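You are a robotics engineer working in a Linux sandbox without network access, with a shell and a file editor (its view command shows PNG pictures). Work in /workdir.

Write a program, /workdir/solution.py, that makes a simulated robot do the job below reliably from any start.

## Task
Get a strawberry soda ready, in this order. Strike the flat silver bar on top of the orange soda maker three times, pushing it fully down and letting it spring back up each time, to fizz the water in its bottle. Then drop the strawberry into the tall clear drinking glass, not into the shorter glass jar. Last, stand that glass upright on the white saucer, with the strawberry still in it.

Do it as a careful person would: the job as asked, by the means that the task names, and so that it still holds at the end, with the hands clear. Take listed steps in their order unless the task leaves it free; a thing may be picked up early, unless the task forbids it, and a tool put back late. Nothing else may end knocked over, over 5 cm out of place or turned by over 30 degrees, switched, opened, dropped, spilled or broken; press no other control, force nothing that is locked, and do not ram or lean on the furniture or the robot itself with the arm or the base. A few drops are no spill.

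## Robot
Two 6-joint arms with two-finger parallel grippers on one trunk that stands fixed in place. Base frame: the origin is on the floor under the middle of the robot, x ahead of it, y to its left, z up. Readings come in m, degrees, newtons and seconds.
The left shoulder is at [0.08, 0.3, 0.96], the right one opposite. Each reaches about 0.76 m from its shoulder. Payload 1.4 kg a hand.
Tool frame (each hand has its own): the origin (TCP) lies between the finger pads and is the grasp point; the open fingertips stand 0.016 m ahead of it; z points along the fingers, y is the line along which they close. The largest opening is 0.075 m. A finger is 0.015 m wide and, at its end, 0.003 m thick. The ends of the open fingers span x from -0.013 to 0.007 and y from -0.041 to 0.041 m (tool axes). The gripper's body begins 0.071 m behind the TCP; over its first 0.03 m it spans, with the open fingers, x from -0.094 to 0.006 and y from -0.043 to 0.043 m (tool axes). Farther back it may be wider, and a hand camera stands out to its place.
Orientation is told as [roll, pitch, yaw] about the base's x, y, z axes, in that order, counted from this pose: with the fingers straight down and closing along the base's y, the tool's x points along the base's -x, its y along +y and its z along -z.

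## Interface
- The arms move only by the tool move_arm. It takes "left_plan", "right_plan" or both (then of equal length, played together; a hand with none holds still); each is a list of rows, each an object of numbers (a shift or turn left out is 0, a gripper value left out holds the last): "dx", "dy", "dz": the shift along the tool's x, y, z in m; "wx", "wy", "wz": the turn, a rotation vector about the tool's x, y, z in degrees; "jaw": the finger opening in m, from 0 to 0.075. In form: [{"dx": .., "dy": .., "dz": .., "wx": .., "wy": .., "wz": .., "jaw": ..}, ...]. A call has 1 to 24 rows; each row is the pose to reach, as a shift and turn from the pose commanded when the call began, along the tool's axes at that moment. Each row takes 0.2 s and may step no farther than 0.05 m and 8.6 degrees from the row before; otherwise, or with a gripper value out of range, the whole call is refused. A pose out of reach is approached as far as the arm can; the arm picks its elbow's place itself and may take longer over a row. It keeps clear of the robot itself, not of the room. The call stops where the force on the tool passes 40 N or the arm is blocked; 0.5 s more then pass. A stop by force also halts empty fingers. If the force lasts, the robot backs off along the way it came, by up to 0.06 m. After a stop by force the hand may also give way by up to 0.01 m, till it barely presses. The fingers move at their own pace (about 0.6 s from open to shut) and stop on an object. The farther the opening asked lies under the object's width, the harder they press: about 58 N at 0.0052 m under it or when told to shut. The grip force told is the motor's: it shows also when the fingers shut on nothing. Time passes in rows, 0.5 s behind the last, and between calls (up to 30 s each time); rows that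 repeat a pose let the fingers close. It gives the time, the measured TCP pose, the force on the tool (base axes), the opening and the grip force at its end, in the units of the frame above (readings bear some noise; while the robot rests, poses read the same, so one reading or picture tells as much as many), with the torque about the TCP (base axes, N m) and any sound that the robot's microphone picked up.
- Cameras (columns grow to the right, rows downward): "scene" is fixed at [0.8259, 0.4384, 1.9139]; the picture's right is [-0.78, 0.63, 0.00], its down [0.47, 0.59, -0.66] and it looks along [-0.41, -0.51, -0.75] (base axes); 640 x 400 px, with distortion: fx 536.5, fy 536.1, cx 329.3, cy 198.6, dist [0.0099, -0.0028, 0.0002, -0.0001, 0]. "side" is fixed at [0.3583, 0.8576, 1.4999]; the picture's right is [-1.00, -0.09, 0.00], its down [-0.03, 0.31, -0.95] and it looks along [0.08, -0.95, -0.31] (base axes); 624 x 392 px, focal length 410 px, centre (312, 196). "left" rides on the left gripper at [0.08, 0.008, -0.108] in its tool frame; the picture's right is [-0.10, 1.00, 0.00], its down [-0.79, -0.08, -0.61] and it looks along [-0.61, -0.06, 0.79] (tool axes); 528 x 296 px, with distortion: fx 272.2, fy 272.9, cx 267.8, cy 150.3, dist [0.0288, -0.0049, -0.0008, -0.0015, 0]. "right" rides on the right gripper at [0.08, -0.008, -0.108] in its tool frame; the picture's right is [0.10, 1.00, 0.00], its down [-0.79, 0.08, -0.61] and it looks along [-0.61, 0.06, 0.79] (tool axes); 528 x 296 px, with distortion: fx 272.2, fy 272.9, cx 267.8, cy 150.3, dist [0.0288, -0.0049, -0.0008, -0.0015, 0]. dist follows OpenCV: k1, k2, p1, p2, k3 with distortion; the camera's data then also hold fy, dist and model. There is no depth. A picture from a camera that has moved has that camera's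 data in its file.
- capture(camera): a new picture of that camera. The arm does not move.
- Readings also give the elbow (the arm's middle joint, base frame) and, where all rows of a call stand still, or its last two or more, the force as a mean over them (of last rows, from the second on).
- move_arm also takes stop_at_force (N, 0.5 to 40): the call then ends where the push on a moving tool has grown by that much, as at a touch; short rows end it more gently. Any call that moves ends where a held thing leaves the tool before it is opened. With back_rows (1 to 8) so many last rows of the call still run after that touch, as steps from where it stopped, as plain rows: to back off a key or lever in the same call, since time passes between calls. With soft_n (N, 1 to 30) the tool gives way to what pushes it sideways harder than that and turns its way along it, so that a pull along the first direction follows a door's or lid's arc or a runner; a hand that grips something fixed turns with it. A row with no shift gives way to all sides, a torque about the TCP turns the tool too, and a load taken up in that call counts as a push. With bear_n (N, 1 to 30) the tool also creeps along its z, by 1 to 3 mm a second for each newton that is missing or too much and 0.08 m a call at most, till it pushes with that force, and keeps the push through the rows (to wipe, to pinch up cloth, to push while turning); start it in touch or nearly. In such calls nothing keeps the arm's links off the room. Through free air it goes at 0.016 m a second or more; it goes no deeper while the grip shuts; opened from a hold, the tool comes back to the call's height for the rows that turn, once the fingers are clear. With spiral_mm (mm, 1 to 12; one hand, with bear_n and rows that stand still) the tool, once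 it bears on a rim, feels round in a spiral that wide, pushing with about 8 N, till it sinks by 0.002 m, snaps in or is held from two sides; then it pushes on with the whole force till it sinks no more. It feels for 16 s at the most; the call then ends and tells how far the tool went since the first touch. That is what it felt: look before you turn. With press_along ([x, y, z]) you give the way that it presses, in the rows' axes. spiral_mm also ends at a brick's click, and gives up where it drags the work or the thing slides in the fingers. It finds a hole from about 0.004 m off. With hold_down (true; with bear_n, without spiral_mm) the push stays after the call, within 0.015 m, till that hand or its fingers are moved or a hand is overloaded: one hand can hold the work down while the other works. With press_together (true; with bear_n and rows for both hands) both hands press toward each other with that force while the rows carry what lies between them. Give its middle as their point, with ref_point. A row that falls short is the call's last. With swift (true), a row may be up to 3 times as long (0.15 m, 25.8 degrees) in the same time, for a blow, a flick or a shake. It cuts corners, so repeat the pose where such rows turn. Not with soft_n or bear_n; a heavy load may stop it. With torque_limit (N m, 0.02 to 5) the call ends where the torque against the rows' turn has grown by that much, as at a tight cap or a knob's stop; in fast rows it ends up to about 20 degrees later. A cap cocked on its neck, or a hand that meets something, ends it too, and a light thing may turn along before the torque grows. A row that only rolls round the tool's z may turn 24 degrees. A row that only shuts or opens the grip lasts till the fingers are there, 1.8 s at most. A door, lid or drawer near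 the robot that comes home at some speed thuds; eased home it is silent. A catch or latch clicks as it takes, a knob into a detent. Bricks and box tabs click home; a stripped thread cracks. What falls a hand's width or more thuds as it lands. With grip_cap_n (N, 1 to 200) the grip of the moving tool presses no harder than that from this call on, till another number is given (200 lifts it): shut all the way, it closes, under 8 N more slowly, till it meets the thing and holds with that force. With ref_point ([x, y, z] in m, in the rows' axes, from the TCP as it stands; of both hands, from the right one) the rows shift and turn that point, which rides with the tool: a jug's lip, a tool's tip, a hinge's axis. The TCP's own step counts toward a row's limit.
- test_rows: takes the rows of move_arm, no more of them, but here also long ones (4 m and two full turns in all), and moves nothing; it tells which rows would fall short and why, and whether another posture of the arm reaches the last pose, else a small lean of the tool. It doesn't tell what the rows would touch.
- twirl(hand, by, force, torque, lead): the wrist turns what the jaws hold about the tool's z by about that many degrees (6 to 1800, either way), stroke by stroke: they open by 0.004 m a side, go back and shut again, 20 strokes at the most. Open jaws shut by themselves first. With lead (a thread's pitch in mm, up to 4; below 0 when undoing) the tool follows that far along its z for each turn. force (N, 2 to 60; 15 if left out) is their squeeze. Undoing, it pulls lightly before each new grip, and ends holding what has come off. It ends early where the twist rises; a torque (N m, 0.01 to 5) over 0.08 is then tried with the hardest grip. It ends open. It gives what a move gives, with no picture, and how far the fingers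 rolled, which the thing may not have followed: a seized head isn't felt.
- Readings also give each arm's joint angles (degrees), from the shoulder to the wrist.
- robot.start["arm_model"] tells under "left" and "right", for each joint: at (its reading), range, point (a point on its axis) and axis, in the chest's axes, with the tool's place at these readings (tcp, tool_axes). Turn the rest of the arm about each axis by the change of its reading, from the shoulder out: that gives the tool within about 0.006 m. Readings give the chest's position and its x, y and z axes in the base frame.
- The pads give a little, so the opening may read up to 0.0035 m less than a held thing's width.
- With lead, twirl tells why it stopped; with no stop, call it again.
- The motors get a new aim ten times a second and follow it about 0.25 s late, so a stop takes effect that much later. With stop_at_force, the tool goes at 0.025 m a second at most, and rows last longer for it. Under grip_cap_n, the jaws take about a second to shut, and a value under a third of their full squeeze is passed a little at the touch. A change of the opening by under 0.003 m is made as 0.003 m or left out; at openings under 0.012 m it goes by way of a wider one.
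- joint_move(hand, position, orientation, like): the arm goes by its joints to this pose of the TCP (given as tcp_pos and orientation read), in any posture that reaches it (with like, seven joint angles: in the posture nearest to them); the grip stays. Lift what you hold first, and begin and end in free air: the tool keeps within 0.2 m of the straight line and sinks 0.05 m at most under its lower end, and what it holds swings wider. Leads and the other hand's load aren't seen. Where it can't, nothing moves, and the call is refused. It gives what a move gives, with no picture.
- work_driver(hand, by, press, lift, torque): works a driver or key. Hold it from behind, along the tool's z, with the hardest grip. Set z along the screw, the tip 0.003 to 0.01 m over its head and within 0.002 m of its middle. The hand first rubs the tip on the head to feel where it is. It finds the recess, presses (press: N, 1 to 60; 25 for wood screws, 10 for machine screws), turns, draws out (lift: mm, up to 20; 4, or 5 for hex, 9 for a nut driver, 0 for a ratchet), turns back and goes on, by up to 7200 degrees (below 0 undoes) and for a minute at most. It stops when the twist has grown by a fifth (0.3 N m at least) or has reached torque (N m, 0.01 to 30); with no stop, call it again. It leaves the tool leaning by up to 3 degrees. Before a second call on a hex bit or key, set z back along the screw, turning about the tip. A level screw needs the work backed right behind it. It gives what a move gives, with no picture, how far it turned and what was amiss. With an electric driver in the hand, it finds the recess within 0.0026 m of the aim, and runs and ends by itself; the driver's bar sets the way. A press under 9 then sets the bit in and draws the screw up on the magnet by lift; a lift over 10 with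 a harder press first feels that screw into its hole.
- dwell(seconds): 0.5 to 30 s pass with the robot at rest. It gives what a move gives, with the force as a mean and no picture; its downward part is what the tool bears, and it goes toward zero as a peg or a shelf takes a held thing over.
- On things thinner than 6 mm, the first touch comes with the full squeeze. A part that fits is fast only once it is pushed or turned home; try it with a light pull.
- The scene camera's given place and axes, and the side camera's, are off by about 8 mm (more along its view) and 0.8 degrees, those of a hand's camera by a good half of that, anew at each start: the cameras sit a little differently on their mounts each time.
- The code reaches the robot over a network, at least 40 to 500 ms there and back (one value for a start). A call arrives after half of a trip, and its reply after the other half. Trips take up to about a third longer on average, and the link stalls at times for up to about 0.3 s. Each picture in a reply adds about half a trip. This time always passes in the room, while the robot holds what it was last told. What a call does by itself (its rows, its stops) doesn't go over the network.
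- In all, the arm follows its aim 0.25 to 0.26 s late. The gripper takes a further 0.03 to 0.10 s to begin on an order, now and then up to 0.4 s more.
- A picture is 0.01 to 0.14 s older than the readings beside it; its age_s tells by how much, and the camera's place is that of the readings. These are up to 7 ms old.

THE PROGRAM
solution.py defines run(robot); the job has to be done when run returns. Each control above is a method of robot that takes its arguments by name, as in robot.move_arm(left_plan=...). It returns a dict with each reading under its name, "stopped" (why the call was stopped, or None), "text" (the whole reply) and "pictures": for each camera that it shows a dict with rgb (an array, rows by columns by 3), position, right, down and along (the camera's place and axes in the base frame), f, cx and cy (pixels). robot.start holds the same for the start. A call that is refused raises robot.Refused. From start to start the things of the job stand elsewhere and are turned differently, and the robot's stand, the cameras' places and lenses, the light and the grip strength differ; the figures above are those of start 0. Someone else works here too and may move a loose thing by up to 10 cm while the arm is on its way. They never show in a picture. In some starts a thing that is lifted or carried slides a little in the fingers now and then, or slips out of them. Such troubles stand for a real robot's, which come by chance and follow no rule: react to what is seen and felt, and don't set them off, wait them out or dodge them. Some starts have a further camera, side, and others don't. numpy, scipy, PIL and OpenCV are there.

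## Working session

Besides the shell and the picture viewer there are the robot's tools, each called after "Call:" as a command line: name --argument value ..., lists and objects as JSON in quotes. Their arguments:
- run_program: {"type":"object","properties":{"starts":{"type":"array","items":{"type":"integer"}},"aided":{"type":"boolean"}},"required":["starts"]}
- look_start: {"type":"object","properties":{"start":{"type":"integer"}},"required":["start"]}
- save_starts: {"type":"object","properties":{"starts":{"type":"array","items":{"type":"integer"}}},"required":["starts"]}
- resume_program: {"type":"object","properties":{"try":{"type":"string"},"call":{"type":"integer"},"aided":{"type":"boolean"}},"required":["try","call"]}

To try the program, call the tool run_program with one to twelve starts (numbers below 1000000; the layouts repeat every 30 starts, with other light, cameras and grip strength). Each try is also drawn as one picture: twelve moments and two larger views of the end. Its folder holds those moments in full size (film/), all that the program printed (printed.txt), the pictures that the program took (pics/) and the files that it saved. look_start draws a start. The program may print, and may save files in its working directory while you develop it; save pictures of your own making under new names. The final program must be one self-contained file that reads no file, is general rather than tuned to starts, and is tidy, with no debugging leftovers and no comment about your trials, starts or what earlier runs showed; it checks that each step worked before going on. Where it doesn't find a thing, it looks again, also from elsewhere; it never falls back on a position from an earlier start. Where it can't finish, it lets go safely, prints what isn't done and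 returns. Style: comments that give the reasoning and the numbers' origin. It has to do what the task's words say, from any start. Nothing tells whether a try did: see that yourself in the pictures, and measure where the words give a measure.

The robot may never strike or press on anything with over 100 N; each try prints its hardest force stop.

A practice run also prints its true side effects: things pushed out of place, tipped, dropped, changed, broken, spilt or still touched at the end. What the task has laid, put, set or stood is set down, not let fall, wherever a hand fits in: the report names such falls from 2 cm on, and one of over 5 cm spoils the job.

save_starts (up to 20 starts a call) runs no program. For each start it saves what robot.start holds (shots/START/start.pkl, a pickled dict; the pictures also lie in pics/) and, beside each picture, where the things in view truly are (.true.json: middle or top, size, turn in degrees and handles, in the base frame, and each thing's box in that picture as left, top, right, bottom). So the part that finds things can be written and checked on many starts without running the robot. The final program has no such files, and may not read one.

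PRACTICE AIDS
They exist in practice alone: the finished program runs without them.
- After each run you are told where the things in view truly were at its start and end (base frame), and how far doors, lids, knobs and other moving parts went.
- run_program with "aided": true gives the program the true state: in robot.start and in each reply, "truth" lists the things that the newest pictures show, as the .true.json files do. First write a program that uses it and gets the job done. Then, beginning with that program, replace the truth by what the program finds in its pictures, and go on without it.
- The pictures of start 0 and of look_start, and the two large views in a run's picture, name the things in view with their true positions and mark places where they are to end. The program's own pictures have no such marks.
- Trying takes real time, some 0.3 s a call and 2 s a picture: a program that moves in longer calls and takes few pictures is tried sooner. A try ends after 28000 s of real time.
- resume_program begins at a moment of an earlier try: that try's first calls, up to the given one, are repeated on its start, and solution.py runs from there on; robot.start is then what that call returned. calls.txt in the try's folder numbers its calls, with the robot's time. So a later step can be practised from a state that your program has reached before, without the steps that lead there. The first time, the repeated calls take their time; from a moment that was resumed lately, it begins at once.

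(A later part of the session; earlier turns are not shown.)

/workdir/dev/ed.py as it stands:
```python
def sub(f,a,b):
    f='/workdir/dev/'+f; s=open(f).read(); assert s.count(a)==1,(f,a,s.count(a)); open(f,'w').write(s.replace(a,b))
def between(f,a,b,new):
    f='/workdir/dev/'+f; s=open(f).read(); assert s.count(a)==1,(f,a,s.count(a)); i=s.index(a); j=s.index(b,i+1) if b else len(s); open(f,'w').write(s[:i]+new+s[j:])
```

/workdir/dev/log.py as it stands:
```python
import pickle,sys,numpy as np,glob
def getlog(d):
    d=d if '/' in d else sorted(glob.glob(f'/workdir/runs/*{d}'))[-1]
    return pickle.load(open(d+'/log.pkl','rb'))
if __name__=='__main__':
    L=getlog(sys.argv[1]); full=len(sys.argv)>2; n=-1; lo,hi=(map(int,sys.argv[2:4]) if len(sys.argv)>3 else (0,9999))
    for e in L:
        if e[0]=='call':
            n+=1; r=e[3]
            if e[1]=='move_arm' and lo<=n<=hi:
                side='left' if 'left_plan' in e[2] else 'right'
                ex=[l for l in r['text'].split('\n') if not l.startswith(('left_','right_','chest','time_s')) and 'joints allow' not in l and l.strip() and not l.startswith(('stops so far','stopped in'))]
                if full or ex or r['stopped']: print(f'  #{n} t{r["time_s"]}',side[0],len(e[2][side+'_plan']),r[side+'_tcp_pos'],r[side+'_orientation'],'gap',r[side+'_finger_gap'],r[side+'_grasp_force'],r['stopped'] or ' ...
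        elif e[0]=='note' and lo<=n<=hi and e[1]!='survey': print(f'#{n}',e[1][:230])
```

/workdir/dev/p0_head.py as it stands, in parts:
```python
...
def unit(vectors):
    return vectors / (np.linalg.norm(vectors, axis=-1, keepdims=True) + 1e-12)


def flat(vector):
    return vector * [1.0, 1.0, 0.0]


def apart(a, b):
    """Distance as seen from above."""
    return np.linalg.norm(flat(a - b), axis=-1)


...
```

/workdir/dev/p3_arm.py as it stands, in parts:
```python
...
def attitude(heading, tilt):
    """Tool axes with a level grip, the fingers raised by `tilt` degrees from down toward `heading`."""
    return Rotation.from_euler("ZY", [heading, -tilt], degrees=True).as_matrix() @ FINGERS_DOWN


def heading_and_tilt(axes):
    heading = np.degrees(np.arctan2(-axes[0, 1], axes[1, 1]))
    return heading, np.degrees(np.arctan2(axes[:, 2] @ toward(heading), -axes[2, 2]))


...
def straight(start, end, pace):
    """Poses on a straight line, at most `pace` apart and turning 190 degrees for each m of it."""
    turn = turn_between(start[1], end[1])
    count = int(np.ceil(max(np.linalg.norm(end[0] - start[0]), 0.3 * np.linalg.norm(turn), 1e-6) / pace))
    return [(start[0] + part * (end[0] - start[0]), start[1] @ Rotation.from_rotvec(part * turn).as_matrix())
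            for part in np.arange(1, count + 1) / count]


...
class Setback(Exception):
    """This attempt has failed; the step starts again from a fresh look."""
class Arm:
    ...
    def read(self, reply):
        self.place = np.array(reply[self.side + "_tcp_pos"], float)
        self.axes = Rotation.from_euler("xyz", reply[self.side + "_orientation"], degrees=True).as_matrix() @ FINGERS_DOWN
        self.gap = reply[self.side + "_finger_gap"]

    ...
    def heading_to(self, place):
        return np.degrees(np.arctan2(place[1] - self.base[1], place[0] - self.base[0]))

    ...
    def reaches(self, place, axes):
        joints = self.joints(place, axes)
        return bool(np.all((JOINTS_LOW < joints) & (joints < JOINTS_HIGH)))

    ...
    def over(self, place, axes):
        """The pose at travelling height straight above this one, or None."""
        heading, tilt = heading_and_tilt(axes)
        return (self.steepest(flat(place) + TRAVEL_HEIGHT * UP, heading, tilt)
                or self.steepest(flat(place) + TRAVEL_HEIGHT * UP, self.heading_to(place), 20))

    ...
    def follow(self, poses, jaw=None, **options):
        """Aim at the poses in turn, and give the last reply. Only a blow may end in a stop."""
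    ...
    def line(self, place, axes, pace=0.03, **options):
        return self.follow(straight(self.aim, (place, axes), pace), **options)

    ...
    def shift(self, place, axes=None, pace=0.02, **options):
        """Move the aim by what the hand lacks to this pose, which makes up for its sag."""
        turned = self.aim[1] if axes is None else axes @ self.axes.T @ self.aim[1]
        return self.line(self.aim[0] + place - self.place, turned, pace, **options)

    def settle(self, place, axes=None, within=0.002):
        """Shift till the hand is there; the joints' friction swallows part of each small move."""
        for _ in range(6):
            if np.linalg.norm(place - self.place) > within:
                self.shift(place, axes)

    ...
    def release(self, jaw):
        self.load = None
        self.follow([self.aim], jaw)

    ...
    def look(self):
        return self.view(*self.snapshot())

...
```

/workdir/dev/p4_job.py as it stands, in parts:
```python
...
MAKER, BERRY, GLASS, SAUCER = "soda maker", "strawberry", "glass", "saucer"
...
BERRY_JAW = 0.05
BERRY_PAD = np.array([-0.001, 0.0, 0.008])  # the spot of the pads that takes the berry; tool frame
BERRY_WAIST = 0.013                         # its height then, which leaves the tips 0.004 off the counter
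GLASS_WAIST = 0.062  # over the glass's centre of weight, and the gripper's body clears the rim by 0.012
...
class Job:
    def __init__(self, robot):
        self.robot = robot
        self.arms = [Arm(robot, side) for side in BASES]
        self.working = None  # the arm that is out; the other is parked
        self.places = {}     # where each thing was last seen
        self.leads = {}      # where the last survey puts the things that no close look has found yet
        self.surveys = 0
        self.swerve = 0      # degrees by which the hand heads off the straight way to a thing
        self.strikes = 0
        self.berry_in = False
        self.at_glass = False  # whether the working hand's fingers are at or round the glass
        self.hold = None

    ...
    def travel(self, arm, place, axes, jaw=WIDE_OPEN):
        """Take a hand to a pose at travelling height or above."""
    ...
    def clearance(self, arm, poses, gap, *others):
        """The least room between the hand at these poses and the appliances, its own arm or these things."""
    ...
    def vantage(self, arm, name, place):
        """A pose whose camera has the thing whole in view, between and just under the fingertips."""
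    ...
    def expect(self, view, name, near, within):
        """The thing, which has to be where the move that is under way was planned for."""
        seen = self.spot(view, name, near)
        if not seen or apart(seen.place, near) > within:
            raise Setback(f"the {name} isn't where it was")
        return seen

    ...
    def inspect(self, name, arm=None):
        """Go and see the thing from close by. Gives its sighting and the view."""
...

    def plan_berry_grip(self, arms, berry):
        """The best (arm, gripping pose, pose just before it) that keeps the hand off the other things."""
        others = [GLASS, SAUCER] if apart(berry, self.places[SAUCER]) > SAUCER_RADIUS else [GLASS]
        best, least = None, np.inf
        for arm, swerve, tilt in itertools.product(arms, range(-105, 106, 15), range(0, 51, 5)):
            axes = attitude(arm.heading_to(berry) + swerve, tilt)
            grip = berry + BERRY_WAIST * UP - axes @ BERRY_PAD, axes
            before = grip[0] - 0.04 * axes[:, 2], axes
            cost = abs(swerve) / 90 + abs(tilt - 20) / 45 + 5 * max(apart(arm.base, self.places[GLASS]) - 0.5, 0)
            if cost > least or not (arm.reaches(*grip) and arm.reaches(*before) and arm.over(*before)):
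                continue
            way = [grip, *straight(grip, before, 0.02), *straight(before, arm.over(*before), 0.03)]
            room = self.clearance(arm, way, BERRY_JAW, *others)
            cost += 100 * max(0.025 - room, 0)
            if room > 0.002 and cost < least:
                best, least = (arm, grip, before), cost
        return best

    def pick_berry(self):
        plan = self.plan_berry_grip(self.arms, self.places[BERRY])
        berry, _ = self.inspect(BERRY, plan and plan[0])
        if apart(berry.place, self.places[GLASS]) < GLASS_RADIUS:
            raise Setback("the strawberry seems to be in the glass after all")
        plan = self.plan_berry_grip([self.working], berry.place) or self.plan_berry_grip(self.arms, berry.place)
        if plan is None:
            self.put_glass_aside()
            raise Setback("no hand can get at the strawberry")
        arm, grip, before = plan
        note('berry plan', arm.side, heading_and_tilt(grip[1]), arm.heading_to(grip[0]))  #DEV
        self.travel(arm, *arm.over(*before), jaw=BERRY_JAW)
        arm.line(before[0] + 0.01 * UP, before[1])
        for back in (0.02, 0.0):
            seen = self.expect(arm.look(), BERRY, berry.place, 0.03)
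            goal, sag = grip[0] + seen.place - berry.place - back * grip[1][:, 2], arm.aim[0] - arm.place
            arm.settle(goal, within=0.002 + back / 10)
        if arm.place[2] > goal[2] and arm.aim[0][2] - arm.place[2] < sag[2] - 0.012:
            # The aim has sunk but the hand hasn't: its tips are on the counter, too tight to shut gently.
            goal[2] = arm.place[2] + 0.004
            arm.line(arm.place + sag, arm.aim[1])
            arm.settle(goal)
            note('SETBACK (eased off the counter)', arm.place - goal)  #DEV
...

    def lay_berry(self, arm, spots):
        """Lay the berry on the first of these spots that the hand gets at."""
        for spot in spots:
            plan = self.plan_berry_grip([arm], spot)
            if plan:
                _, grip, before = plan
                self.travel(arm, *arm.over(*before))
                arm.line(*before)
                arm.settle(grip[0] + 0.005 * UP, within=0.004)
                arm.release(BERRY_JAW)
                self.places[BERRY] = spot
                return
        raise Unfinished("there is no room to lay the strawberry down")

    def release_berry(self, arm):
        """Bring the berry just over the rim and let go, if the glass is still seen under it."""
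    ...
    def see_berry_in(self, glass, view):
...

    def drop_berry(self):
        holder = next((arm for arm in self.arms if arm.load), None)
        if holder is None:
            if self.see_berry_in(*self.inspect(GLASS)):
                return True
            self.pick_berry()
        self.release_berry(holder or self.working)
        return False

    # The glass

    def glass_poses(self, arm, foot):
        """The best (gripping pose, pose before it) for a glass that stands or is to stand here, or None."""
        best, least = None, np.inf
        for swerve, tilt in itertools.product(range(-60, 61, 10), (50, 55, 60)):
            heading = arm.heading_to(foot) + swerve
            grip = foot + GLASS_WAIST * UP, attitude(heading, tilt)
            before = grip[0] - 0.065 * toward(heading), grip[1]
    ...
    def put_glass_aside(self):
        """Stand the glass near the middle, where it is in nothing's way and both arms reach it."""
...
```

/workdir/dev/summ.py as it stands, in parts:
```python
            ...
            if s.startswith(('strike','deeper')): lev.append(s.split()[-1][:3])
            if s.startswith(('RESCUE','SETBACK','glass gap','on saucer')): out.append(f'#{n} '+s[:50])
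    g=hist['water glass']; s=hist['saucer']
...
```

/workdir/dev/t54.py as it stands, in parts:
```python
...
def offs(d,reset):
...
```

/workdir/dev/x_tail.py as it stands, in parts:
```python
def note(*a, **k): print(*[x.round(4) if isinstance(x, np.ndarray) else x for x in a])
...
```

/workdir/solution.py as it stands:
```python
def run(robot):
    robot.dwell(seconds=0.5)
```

View /workdir/dev/o.png

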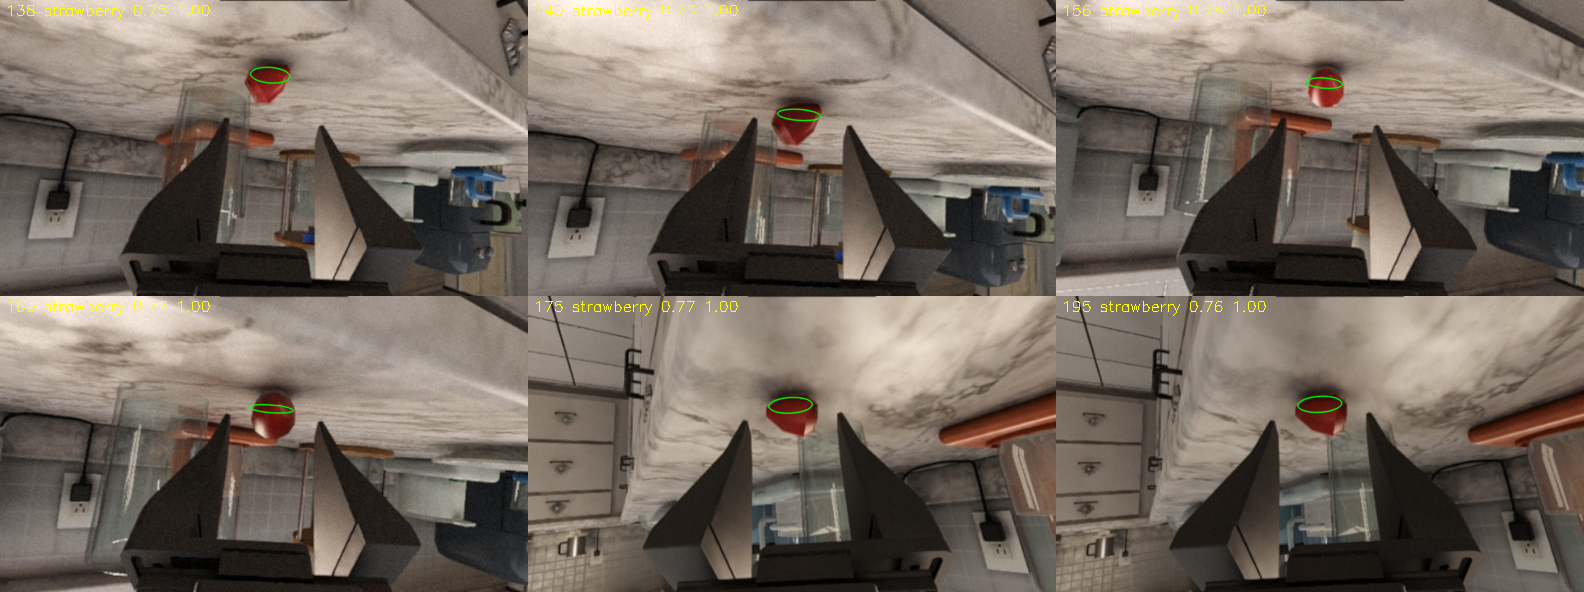

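Call:
resume_program --try "022_start43" --call 182

```text
start 43: the program ran to its end; ended at 241 s after 1 calls; force stops 1, the hardest at 40 N; side effects: none; picture: runs/025_start43/film.png
truly, at the start (base frame, m): soda maker lever middle [0.666, -0.03, 1.245], turned to -0.0 degrees (shut 0.0, open 8.0); strawberry middle [0.322, 0.092, 0.905], turned 113.0 degrees; water glass middle [0.441, -0.123, 0.945], turned -104.0 degrees; saucer middle [0.398, 0.234, 0.902], turned 93.0 degrees; scrub brush middle [0.41, 0.39, 0.925], turned 90.0 degrees; yogurt jar middle [0.48, 0.53, 0.933], turned -90.0 degrees; water filter tap middle [0.63, 0.217, 1.068], turned to -0.0 degrees (shut 0.0, open 90.0); yogurt maker button middle [0.588, 0.48, 0.934], slid to -0.0 (shut 0.0, open 0.004); utensil drawer middle [0.5, 0.2, 0.748], slid to 0.0 (shut 0.0, open 0.359); ice maker button middle [0.576, -0.51, 1.15], slid to -0.0 (shut 0.0, open 0.004); berry bowl middle [0.43, -0.75, 0.916], turned 90.0 degrees; filtered water jug middle [0.665, 0.25, 0.964], turned -90.0 degrees; gravity water filter middle [0.68, 0.25, 0.989], turned -90.0 degrees; ice maker water jug middle [0.609, -0.506, 0.995], turned -90.0 degrees; water filter crock middle [0.68, 0.25, 1.143], turned -90.0 degrees; spoon drawer middle [0.501, -0.385, 0.748], slid to 0.0 (shut 0.0, open 0.359)
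truly, at the end (base frame, m): soda maker lever middle [0.666, -0.03, 1.245], turned to -0.0 degrees (shut 0.0, open 8.0); strawberry middle [0.368, -0.073, 0.902], turned 128.0 degrees; water glass middle [0.441, -0.123, 0.945], turned -104.0 degrees; saucer middle [0.398, 0.234, 0.902], turned 93.0 degrees; soda maker bottle middle [0.63, -0.03, 1.012], turned -90.0 degrees; soda maker seal middle [0.63, -0.03, 1.138], slid to -0.0 (shut 0.0, open 0.008); ice maker button middle [0.576, -0.51, 1.15], slid to -0.0 (shut 0.0, open 0.004); soda maker middle [0.68, -0.03, 1.055], turned -90.0 degrees; ice maker water jug middle [0.609, -0.506, 0.995], turned -90.0 degrees; water filter tap middle [0.63, 0.217, 1.068], turned to -0.0 degrees (shut 0.0, open 90.0); ice bin middle [0.61, -0.394, 0.965], turned -90.0 degrees; berry bowl middle [0.43, -0.75, 0.916], turned 90.0 degrees; spoon drawer middle [0.501, -0.385, 0.748], slid to 0.0 (shut 0.0, open 0.359)
truly, parts that move: soda maker lever turns from 0 (shut) to 8 (open) degrees: -0 at the start, -0 to -0 on the way, -0 at the end; water filter tap turns from 0 (shut) to 90 (open) degrees: -0 at the start, -0 to -0 on the way, -0 at the end; yogurt maker button slides from 0 (shut) to 4 (open) mm: -0 at the start, -0 to -0 on the way, -0 at the end; utensil drawer slides from 0 (shut) to 359 (open) mm: 0 at the start, 0 to 0 on the way, 0 at the end; ice maker button slides from 0 (shut) to 4 (open) mm: -0 at the start, -0 to -0 on the way, -0 at the end; spoon drawer slides from 0 (shut) to 359 (open) mm: 0 at the start, 0 to 0 on the way, 0 at the end; soda maker seal slides from 0 (shut) to 8 (open) mm: -0 at the start, -0 to -0 on the way, -0 at the end
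```

```bash
cd /workdir/dev && python3 log.py 022_start43 205 362 | grep -v "^  #" | grep -v -E "watch|lower" | sed -e 's/\[\[\[/[/' | cut -c1-130; python3 log.py 022_start43 205 212 | grep "^  #" | cut -c1-150
```

```text
#208 glass [0.4360, -0.1320, 0.8980], 0.2800, 0.4700], [[0.4390, -0.1310, 0.8650], 0.1000, 0.3000]] true [0.441, -0.123, 0.945]
#214 glass [0.4460, -0.1170, 0.8790], 0.6200, 0.9400], [[0.4460, -0.1170, 0.8790], 0.6200, 0.9400]] true [0.441, -0.123, 0.945]
#214 in glass? 0.0085 0.7722
#216 glass [0.4460, -0.1170, 0.8820], 0.6400, 0.9300], [[0.4880, -0.0850, 0.8800], 0.2500, 0.7100]] true [0.441, -0.123, 0.945]
#216 in glass? 0.0081 0.7723
#216 SETBACK forced aside
#218 glass [0.4470, -0.1170, 0.8810], 0.6100, 0.9300], [[0.4910, -0.0820, 0.8770], 0.2600, 0.7100]] true [0.441, -0.123, 0.945]
#221 glass [0.4430, -0.1200, 0.8940], 0.4700, 0.8300], [[0.5540, -0.1910, 0.9130], 0.1800, 0.5000]] true [0.441, -0.123, 0.945]
#225 glass [0.4430, -0.1210, 0.8940], 0.4700, 0.8500], [[0.5250, -0.1910, 0.9180], 0.1700, 0.4500]] true [0.441, -0.123, 0.945]
#230 glass [0.4440, -0.1210, 0.8910], 0.4600, 0.8700], [[0.4370, -0.1260, 0.9100], 0.2600, 0.8100]] true [0.441, -0.123, 0.945]
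#233 glass gap 0.0670
#259 glass [0.4210, 0.0130, 0.8960], 0.6700, 0.9400], [[0.4210, 0.0130, 0.8960], 0.6700, 0.9400]] true [0.423, 0.019, 0.945]
#259 in glass? 0.0086 0.7521
#261 saucer [0.3980, 0.2330, 0.8900], 0.9300, 1.0000]] true [0.398, 0.234, 0.902]
#264 saucer [0.3970, 0.2310, 0.8900], 0.8200, 1.0000], [[0.3970, 0.2310, 0.8900], 0.8200, 1.0000]] true [0.398, 0.234, 0.902]
#267 glass [0.4220, 0.0130, 0.8930], 0.6800, 0.9400], [[0.4230, 0.0120, 0.8930], 0.6800, 0.9400]] true [0.423, 0.019, 0.945]
#270 glass [0.4220, 0.0110, 0.8970], 0.6000, 0.9700], [[0.3650, 0.0450, 0.8860], 0.2600, 0.6900]] true [0.423, 0.019, 0.945]
#277 glass [0.4230, 0.0130, 0.8950], 0.5700, 0.9500], [[0.4210, 0.0150, 0.8960], 0.5700, 0.9500]] true [0.423, 0.019, 0.945]
#284 glass [0.4210, 0.0150, 0.8960], 0.5900, 0.9600], [[0.4210, 0.0140, 0.8960], 0.5900, 0.9600]] true [0.423, 0.019, 0.945]
#286 glass gap 0.0679
#290 SETBACK the glass has slid in the fingers
#308 glass [0.4320, 0.0120, 0.8950], 0.7300, 0.9200], [[0.4310, 0.0120, 0.8960], 0.7300, 0.9300]] true [0.434, 0.016, 0.945]
#308 in glass? 0.0121 0.7512
#310 saucer [0.3980, 0.2330, 0.8890], 0.9200, 1.0000]] true [0.398, 0.234, 0.902]
#313 saucer [0.3980, 0.2300, 0.8900], 0.8200, 1.0000], [[0.3520, 0.2270, 0.9040], 0.6700, 0.9800]] true [0.398, 0.234, 0.902]
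#316 glass [0.4330, 0.0100, 0.8930], 0.6900, 0.9300], [[0.4330, 0.0090, 0.8920], 0.6800, 0.9400]] true [0.434, 0.016, 0.945]
#319 glass [0.4330, 0.0100, 0.8960], 0.6100, 0.9500]] true [0.434, 0.016, 0.945]
#326 glass [0.4330, 0.0110, 0.8950], 0.6400, 0.9800], [[0.3700, 0.0450, 0.8790], 0.2100, 0.6200]] true [0.434, 0.016, 0.945]
#329 glass [0.4320, 0.0120, 0.8950], 0.5800, 0.9800], [[0.3930, 0.0600, 0.8940], 0.2300, 0.6600]] true [0.434, 0.016, 0.945]
#331 glass gap 0.0638
#355 saucer [0.3960, 0.2280, 0.8900], 0.4700, 0.6000], [[0.4110, 0.2300, 0.8880], 0.4100, 0.6200]] true [0.398, 0.234, 0.902]
#360 glass [0.4110, 0.2320, 0.8970], 0.6300, 0.9500], [[0.4140, 0.2300, 0.8870], 0.6300, 1.0000]] true [0.409, 0.233, 0.95]
#360 in glass? 0.0053 0.7711
#360 saucer [0.3990, 0.2330, 0.8880], 0.8500, 1.0000], [[0.4700, 0.1910, 0.9120], 0.2700, 0.7900]] true [0.398, 0.234, 0.902]
#360 on saucer? 0.0126
  #205 t274.3 l 4 [0.4436, -0.1244, 1.0669] [0.7, -49.8, -68.8] gap 0.0258 6.6  
  #206 t275.4 l 2 [0.4449, -0.1239, 1.0281] [-0.3, -48.4, -68.0] gap 0.0258 6.4  
  #207 t276.3 l 1 [0.4438, -0.1215, 1.0439] [0.0, -48.9, -68.1] gap 0.0258 7.0  
  #209 t278.0 l 1 [0.434, -0.116, 1.0499] [-0.1, -48.9, -68.2] gap 0.0258 6.7  
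  #210 t279.0 l 1 [0.4335, -0.1164, 1.05] [-0.1, -48.9, -68.4] gap 0.0409 0.1  ['heard: thud']
  #211 t281.5 l 9 [0.2289, 0.1115, 1.1102] [-0.3, -25.4, -48.2] gap 0.0409 0.2  
  #212 t284.3 l 11 [0.2669, 0.4443, 1.1102] [0.2, -25.0, 34.7] gap 0.0409 0.2  
```

Call:
resume_program --try "022_start43" --call 203

```text
start 43: the program ran to its end; ended at 273 s after 1 calls; force stops 1, the hardest at 40 N; side effects: berry broken; berry is still touched; picture: runs/026_start43/film.png
truly, at the start (base frame, m): soda maker lever middle [0.666, -0.03, 1.245], turned to -0.0 degrees (shut 0.0, open 8.0); strawberry middle [0.322, 0.092, 0.905], turned 113.0 degrees; water glass middle [0.441, -0.123, 0.945], turned -104.0 degrees; saucer middle [0.398, 0.234, 0.902], turned 93.0 degrees; scrub brush middle [0.41, 0.39, 0.925], turned 90.0 degrees; yogurt jar middle [0.48, 0.53, 0.933], turned -90.0 degrees; water filter tap middle [0.63, 0.217, 1.068], turned to -0.0 degrees (shut 0.0, open 90.0); yogurt maker button middle [0.588, 0.48, 0.934], slid to -0.0 (shut 0.0, open 0.004); utensil drawer middle [0.5, 0.2, 0.748], slid to 0.0 (shut 0.0, open 0.359); ice maker button middle [0.576, -0.51, 1.15], slid to -0.0 (shut 0.0, open 0.004); berry bowl middle [0.43, -0.75, 0.916], turned 90.0 degrees; filtered water jug middle [0.665, 0.25, 0.964], turned -90.0 degrees; gravity water filter middle [0.68, 0.25, 0.989], turned -90.0 degrees; ice maker water jug middle [0.609, -0.506, 0.995], turned -90.0 degrees; water filter crock middle [0.68, 0.25, 1.143], turned -90.0 degrees; spoon drawer middle [0.501, -0.385, 0.748], slid to 0.0 (shut 0.0, open 0.359)
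truly, at the end (base frame, m): soda maker lever middle [0.666, -0.03, 1.245], turned to -0.0 degrees (shut 0.0, open 8.0); strawberry middle [0.403, -0.021, 1.047], turned 111.0 degrees; water glass middle [0.441, -0.123, 0.945], turned -104.0 degrees; saucer middle [0.398, 0.234, 0.902], turned 93.0 degrees; soda maker bottle middle [0.63, -0.03, 1.012], turned -90.0 degrees; soda maker seal middle [0.63, -0.03, 1.138], slid to -0.0 (shut 0.0, open 0.008); soda maker middle [0.68, -0.03, 1.055], turned -90.0 degrees; ice maker button middle [0.576, -0.51, 1.15], slid to -0.0 (shut 0.0, open 0.004); water filter tap middle [0.63, 0.217, 1.068], turned to -0.0 degrees (shut 0.0, open 90.0); ice maker water jug middle [0.609, -0.506, 0.995], turned -90.0 degrees; ice bin middle [0.61, -0.394, 0.965], turned -90.0 degrees; filtered water jug middle [0.665, 0.25, 0.964], turned -90.0 degrees; water filter crock middle [0.68, 0.25, 1.143], turned -90.0 degrees; gravity water filter middle [0.68, 0.25, 0.989], turned -90.0 degrees; berry bowl middle [0.43, -0.75, 0.916], turned 90.0 degrees; scrub brush middle [0.41, 0.39, 0.925], turned 90.0 degrees
truly, parts that move: soda maker lever turns from 0 (shut) to 8 (open) degrees: -0 at the start, -0 to -0 on the way, -0 at the end; water filter tap turns from 0 (shut) to 90 (open) degrees: -0 at the start, -0 to -0 on the way, -0 at the end; yogurt maker button slides from 0 (shut) to 4 (open) mm: -0 at the start, -0 to -0 on the way, -0 at the end; utensil drawer slides from 0 (shut) to 359 (open) mm: 0 at the start, 0 to 0 on the way, 0 at the end; ice maker button slides from 0 (shut) to 4 (open) mm: -0 at the start, -0 to -0 on the way, -0 at the end; spoon drawer slides from 0 (shut) to 359 (open) mm: 0 at the start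, 0 to 0 on the way, 0 at the end; soda maker seal slides from 0 (shut) to 8 (open) mm: -0 at the start, -0 to -0 on the way, -0 at the end; yogurt maker lid turns from 0 (shut) to 100 (open) degrees: -0 at the start, -0 to -0 on the way, -0 at the end
```

Call:
resume_program --try "022_start43" --call 200

```text
start 43: the program ran to its end; ended at 269 s after 1 calls; force stops 1, the hardest at 40 N; side effects: berry broken; berry is still touched; picture: runs/027_start43/film.png
truly, at the start (base frame, m): soda maker lever middle [0.666, -0.03, 1.245], turned to -0.0 degrees (shut 0.0, open 8.0); strawberry middle [0.322, 0.092, 0.905], turned 113.0 degrees; water glass middle [0.441, -0.123, 0.945], turned -104.0 degrees; saucer middle [0.398, 0.234, 0.902], turned 93.0 degrees; scrub brush middle [0.41, 0.39, 0.925], turned 90.0 degrees; yogurt jar middle [0.48, 0.53, 0.933], turned -90.0 degrees; water filter tap middle [0.63, 0.217, 1.068], turned to -0.0 degrees (shut 0.0, open 90.0); yogurt maker button middle [0.588, 0.48, 0.934], slid to -0.0 (shut 0.0, open 0.004); utensil drawer middle [0.5, 0.2, 0.748], slid to 0.0 (shut 0.0, open 0.359); ice maker button middle [0.576, -0.51, 1.15], slid to -0.0 (shut 0.0, open 0.004); berry bowl middle [0.43, -0.75, 0.916], turned 90.0 degrees; filtered water jug middle [0.665, 0.25, 0.964], turned -90.0 degrees; gravity water filter middle [0.68, 0.25, 0.989], turned -90.0 degrees; ice maker water jug middle [0.609, -0.506, 0.995], turned -90.0 degrees; water filter crock middle [0.68, 0.25, 1.143], turned -90.0 degrees; spoon drawer middle [0.501, -0.385, 0.748], slid to 0.0 (shut 0.0, open 0.359)
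truly, at the end (base frame, m): soda maker lever middle [0.666, -0.03, 1.245], turned to -0.0 degrees (shut 0.0, open 8.0); strawberry middle [0.366, -0.076, 0.902], turned 128.0 degrees; water glass middle [0.441, -0.123, 0.945], turned -104.0 degrees; saucer middle [0.398, 0.234, 0.902], turned 93.0 degrees; soda maker bottle middle [0.63, -0.03, 1.012], turned -90.0 degrees; ice maker button middle [0.576, -0.51, 1.15], slid to -0.0 (shut 0.0, open 0.004); soda maker seal middle [0.63, -0.03, 1.138], slid to -0.0 (shut 0.0, open 0.008); spoon drawer middle [0.501, -0.385, 0.748], slid to 0.0 (shut 0.0, open 0.359); ice maker water jug middle [0.609, -0.506, 0.995], turned -90.0 degrees; soda maker middle [0.68, -0.03, 1.055], turned -90.0 degrees; ice bin middle [0.61, -0.394, 0.965], turned -90.0 degrees; berry bowl middle [0.43, -0.75, 0.916], turned 90.0 degrees; water filter tap middle [0.63, 0.217, 1.068], turned to -0.0 degrees (shut 0.0, open 90.0); filtered water jug middle [0.665, 0.25, 0.964], turned -90.0 degrees
truly, parts that move: soda maker lever turns from 0 (shut) to 8 (open) degrees: -0 at the start, -0 to -0 on the way, -0 at the end; water filter tap turns from 0 (shut) to 90 (open) degrees: -0 at the start, -0 to -0 on the way, -0 at the end; yogurt maker button slides from 0 (shut) to 4 (open) mm: -0 at the start, -0 to -0 on the way, -0 at the end; utensil drawer slides from 0 (shut) to 359 (open) mm: 0 at the start, 0 to 0 on the way, 0 at the end; ice maker button slides from 0 (shut) to 4 (open) mm: -0 at the start, -0 to -0 on the way, -0 at the end; spoon drawer slides from 0 (shut) to 359 (open) mm: 0 at the start, 0 to 0 on the way, 0 at the end; soda maker seal slides from 0 (shut) to 8 (open) mm: -0 at the start, -0 to -0 on the way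, -0 at the end; yogurt maker lid turns from 0 (shut) to 100 (open) degrees: -0 at the start, -0 to -0 on the way, -0 at the end
```

```bash
cd /workdir/dev && cat > t56.py <<'EOF'
from t54 import *
for d in sorted(glob.glob('/workdir/runs/02[012]_*')):
    L=getlog(d); n=-1; o={x[0]:x for x in offs(d,True)}; caps=[]; calls=[e for e in L if e[0]=='call']
    for e in L:
        if e[0]=='call':
            n+=1
            if e[1]=='capture': caps.append(n)
        if e[0]=='note' and e[1].startswith('strawberry gap'):
            k0=caps[-2]-1; ref=o[k0][2]; s=o[k0][1]; ks=[k for k in range(k0+1,n) if k in o]
            F=np.array([calls[k][3][s+'_force'] for k in [k0]+ks])
            print(d.split('/')[-1][2:],e[1][15:],'ref',round(ref[2]*1000),'dz',[round((o[k][2][2]-ref[2])*1000) for k in ks],'xy',max(round(np.linalg.norm((o[k][2]-ref)[:2])*1000) for k in ks),'Fz',F[:,2].round().astype(int).tolist(),'Fxy',round(np.linalg.norm(F[-1,:2])))
EOF
python3 t56.py
```

```text
0_start1 0.0255 ref -6 dz [1, 4, 7, 6] xy 4 Fz [3, 3, 0, -1, -1] Fxy 4
0_start12 0.0256 ref 2 dz [4, 3, 6, 4, 4] xy 5 Fz [-3, -2, -3, 5, -3, 2] Fxy 3
0_start15 0.0254 ref 1 dz [-5, -5, -3, -2] xy 6 Fz [2, 2, 2, 0, 0] Fxy 5
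0_start2 0.0246 ref 7 dz [-2, -2, -7, -5, -2, -2] xy 7 Fz [1, -1, -3, 2, 1, -1, -1] Fxy 5
0_start26 0.0255 ref -5 dz [1, 0] xy 1 Fz [-4, 3, 1] Fxy 0
0_start28 0.0244 ref -7 dz [-2, 2, 5, 3, 0, -2, 1, 4, 6] xy 4 Fz [3, 2, 1, -1, -1, 1, 3, 3, 2, 1] Fxy 1
0_start29 0.0243 ref 6 dz [-2, -1, -7, -4, -2, 1, 0] xy 6 Fz [1, 0, -2, 1, 3, 0, -2, -2] Fxy 5
0_start3 0.0253 ref 4 dz [-7, -7, -7] xy 4 Fz [1, -1, 2, 2] Fxy 1
1_start34 0.0245 ref 4 dz [-2, -2, -7, -6] xy 8 Fz [2, -1, 0, 0, 4] Fxy 3
1_start34 0.0242 ref 5 dz [1, 1, 0, 0, 0] xy 6 Fz [0, -1, 0, 0, 1, 2] Fxy 4
1_start35 0.0246 ref 0 dz [4, 3, -1, 0] xy 7 Fz [4, -1, -3, 2, 2] Fxy 2
1_start35 0.0246 ref 1 dz [4, 3, 0, 1] xy 6 Fz [3, 0, -2, 2, 2] Fxy 0
1_start37 0.0245 ref -4 dz [-1, -1] xy 1 Fz [2, 2, 0] Fxy 8
1_start37 0.0252 ref -8 dz [-2, 0, 1, 2, 3, 4, 4] xy 10 Fz [2, 1, 0, -2, -2, 4, 3, 3] Fxy 13
1_start38 0.0240 ref -5 dz [-1, 1, 2, 4, 6, 8, 9] xy 4 Fz [0, 2, 0, -1, -1, 0, -1, -2] Fxy 5
1_start38 0.0245 ref -6 dz [0, 0] xy 3 Fz [1, 3, 3] Fxy 5
1_start40 0.0255 ref 1 dz [-7, -6, -6] xy 1 Fz [1, 2, 1, 1] Fxy 3
1_start40 0.0244 ref -4 dz [10, 7, -8, -20, -21, -22, -23, -25] xy 32 Fz [-5, 3, -1, 2, 8, 9, 8, 6, 6] Fxy 7
1_start43 0.0252 ref 6 dz [-2, -2, -7, -4, 0, -2, -4, -3] xy 6 Fz [0, -2, -2, 0, 2, -2, -1, 1, 2] Fxy 6
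1_start43 0.0470 ref 2 dz [5, 6, 0, -7, -12, -18, -23, -27] xy 6 Fz [3, 0, -4, 6, 7, 8, 10, 12, 14] Fxy 4
1_start43 0.0487 ref 2 dz [5, 5, -2, -9, -15, -20, -26, -31] xy 7 Fz [4, -4, -3, 3, 8, 10, 12, 13, 14] Fxy 4
1_start43 0.0487 ref 3 dz [5, 5, -1, -7, -13, -18, -23, -27] xy 7 Fz [3, -3, -4, 4, 7, 10, 12, 10, 13] Fxy 1
1_start43 0.0217 ref 31 dz [4, 4, -1, -7, -12, -17, -21, -25] xy 8 Fz [2, -2, -2, 1, 7, 8, 9, 10, 12] Fxy 3
2_start40 0.0255 ref 2 dz [-4, -4, -4] xy 3 Fz [2, 3, 2, 2] Fxy 0
2_start40 0.0239 ref 7 dz [-1, 2, 4, 6, 9, 10, 12] xy 5 Fz [-3, 3, 0, -2, 2, 0, 1, -1] Fxy 5
2_start43 0.0252 ref 6 dz [-7, -7, -6] xy 5 Fz [2, 2, 3, 3] Fxy 1
2_start43 0.0244 ref 10 dz [-6, -4, -6, -4] xy 5 Fz [3, 1, 2, 3, 3] Fxy 3
2_start43 0.0302 ref -5 dz [1, 1, 2] xy 6 Fz [2, 2, 3, 3] Fxy 7
2_start43 0.0293 ref -3 dz [-2, -4, -5, -7, -8] xy 8 Fz [2, 1, 2, 4, 4, 5] Fxy 8
```

```bash
cd /workdir/dev && python3 - <<'EOF'
from ed import *
sub('p4_job.py','''BERRY_WAIST = 0.013                         # its height then, which leaves the tips 0.004 off the counter''',
'''BERRY_WAIST = 0.011                         # its least height, which leaves the tips 0.002 off the counter''')
sub('p4_job.py','''        self.strikes = 0
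''','''        self.strikes = 0
        self.tried = []      # the headings from which the berry has been gripped
''')
between('p4_job.py','''    def plan_berry_grip(self, arms, berry):''','''    def lay_berry(self''','''    def plan_berry_grip(self, arms, berry):
        """The best (arm, gripping pose, pose just before it) that keeps the hand off the other things."""
        others = [GLASS, SAUCER] if apart(berry, self.places[SAUCER]) > SAUCER_RADIUS else [GLASS]
        best, least = None, np.inf
        # Tilted by over 45 degrees, the hand's camera would be down on the counter.
        for arm, swerve, tilt in itertools.product(arms, range(-105, 106, 15), range(0, 46, 5)):
            heading = arm.heading_to(berry) + swerve
            axes = attitude(heading, tilt)
            grip = berry + BERRY_WAIST * UP - axes @ BERRY_PAD, axes
            before = grip[0] - 0.04 * axes[:, 2], axes
            cost = (abs(swerve) / 90 + abs(tilt - 20) / 30 + 5 * max(apart(arm.base, self.places[GLASS]) - 0.5, 0)
                    + sum(1.5 * max(np.cos(np.radians(2 * (heading - tried))), 0) for tried in self.tried))
            if cost > least or not (arm.reaches(*grip) and arm.reaches(*before) and arm.over(*before)):
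                continue
            way = [grip, *straight(grip, before, 0.02), *straight(before, arm.over(*before), 0.03)]
            room = self.clearance(arm, way, BERRY_JAW, *others)
            cost += 100 * max(0.025 - room, 0)
            if room > 0.002 and cost < least:
                best, least = (arm, grip, before), cost
        return best

    def sight_berry(self, arm, planned):
        """Where the berry is. Its size tells its distance only to a tenth, so the look from above has a say."""
        view = arm.look()
        place = self.expect(view, BERRY, planned, 0.03).place
        ray = unit(place - view.eye)
        return place + 0.4 * (ray @ (planned - place)) * ray

    @staticmethod
    def straddle(arm, goal, sag):
        """Lower the open fingers round the berry, and end with their tips just clear of the counter."""
        arm.settle(goal + 0.01 * UP, within=0.003)
        # In free air the aim sinks up to 0.007 more than the hand does; beyond that, the tips have touched.
        for _ in range(6):
            if arm.place[2] > goal[2] + 0.001 and arm.aim[0][2] - arm.place[2] > sag - 0.008:
                arm.shift(arm.place - min(arm.place[2] - goal[2] + 0.001, 0.005) * UP)
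        # Fingers that shut on the counter jam and then lurch, which crushes the berry. A light
        # touch can't be felt, but a hand that has risen again is surely free.
        lowest = arm.place[2]
        note('lowest', arm.place - goal, arm.aim[0][2] - arm.place[2] - sag)  #DEV
        for _ in range(12):
            if arm.place[2] > lowest + 0.0025:
                return
            arm.shift(flat(goal + arm.place) / 2 + (arm.place[2] + 0.003) * UP)
        raise Setback("the hand is caught")

    def pick_berry(self):
        plan = self.plan_berry_grip(self.arms, self.places[BERRY])
        berry = self.inspect(BERRY, plan and plan[0])[0].place
        if apart(berry, self.places[GLASS]) < GLASS_RADIUS:
            raise Setback("the strawberry seems to be in the glass after all")
        plan = self.plan_berry_grip([self.working], berry) or self.plan_berry_grip(self.arms, berry)
        if plan is None:
            self.put_glass_aside()
            raise Setback("no hand can get at the strawberry")
        arm, grip, before = plan
        note('berry plan', arm.side, heading_and_tilt(grip[1]), arm.heading_to(grip[0]))  #DEV
        self.travel(arm, *arm.over(*before), jaw=BERRY_JAW)
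        arm.line(before[0] + 0.01 * UP, before[1])
        sag = arm.aim[0][2] - arm.place[2]
        arm.settle(grip[0] + self.sight_berry(arm, berry) - berry - 0.025 * grip[1][:, 2], within=0.004)
        goal = grip[0] + self.sight_berry(arm, berry) - berry
        self.tried.append(heading_and_tilt(grip[1])[0])
        self.straddle(arm, goal, sag)
        note('straddle', arm.place - goal)  #DEV
        # 4 N holds its few grams well and stays under the 7 N that would dent it. Across, it is 0.027 at
        # most; a berry that lies and is held by its ends tends to squirt out, so other headings come first.
        arm.grip(BERRY, 4, 0.018, 0.028 if len(self.tried) < 5 else 0.036)
        # Straight up at first, for the counter's edge may be close behind it.
        arm.shift(arm.place + 0.03 * UP, pace=0.015)

''')
sub('p4_job.py','''arm.settle(grip[0] + 0.005 * UP, within=0.004)''','''arm.settle(grip[0] + 0.008 * UP, within=0.004)''')
between('p4_job.py','''    def drop_berry(self):''','''    # The glass''','''    def drop_berry(self):
        if not any(arm.load for arm in self.arms):
            if self.see_berry_in(*self.inspect(GLASS)):
                return True
            self.pick_berry()
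        arm = self.working
        try:
            self.release_berry(arm)
        finally:
            self.places[BERRY] = flat(arm.place) + COUNTER * UP  # whether it was let go or slipped out
        return False

''')
EOF
grep -n "holder\|def release_berry" -A1 p4_job.py | head; sed -n '/def travel/,/def nearest/p' p4_job.py
```

```text
374:    def release_berry(self, arm):
375-        """Bring the berry just over the rim and let go, if the glass is still seen under it."""
    def travel(self, arm, place, axes, jaw=WIDE_OPEN):
        """Take a hand to a pose at travelling height or above."""
        if self.working not in (None, arm):
            self.park()
        self.working = arm
        self.rise(arm)
        here, there = arm.heading_to(arm.place), arm.heading_to(place)
        if max(arm.place[2], place[2]) > TRAVEL_HEIGHT + 0.1:  # to or from the bar
            arm.swing(*arm.drawn_in(here))
            arm.swing(*arm.drawn_in(there))
        arm.glide(place, axes, jaw=None if arm.load else jaw)

    def nearest(self, place):
```

```bash
cd /workdir/dev && python3 - <<'EOF'
from ed import *
sub('p4_job.py','''        if not any(arm.load for arm in self.arms):
            if self.see_berry_in(*self.inspect(GLASS)):
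                return True
            self.pick_berry()
        arm = self.working
        try:''','''        arm = next((arm for arm in self.arms if arm.load), None)
        if arm is None:
            if self.see_berry_in(*self.inspect(GLASS)):
                return True
            self.pick_berry()
            arm = self.working
        try:''')
EOF
cat > force3.py <<'EOF'

# ---- practice only: let the berry fall on the way, to exercise picking it up where it lands ----
_release = Job.release_berry
_F = {'n': 2}
def release_berry(self, arm):
    if _F['n']:
        _F['n'] -= 1
        self.travel(arm, *self.vantage(arm, GLASS, self.places[GLASS]))
        arm.release(arm.gap + 0.003); arm.follow([arm.aim], 0.0)
        raise Setback('forced fall')
    return _release(self, arm)
Job.release_berry = release_berry
Job.fizz = lambda self: bool(self.inspect(MAKER))
Job.place_glass = lambda self: True
EOF
sed -i "s/'RESCUE','SETBACK','glass gap','on saucer'/'RESCUE','SETBACK','glass gap','on saucer','strawberry gap'/" summ.py
cat p[0-9]_*.py devtail.py force3.py > ../solution.py && python3 -c "import ast;ast.parse(open('/workdir/solution.py').read())"
```

```text
(no output)
```

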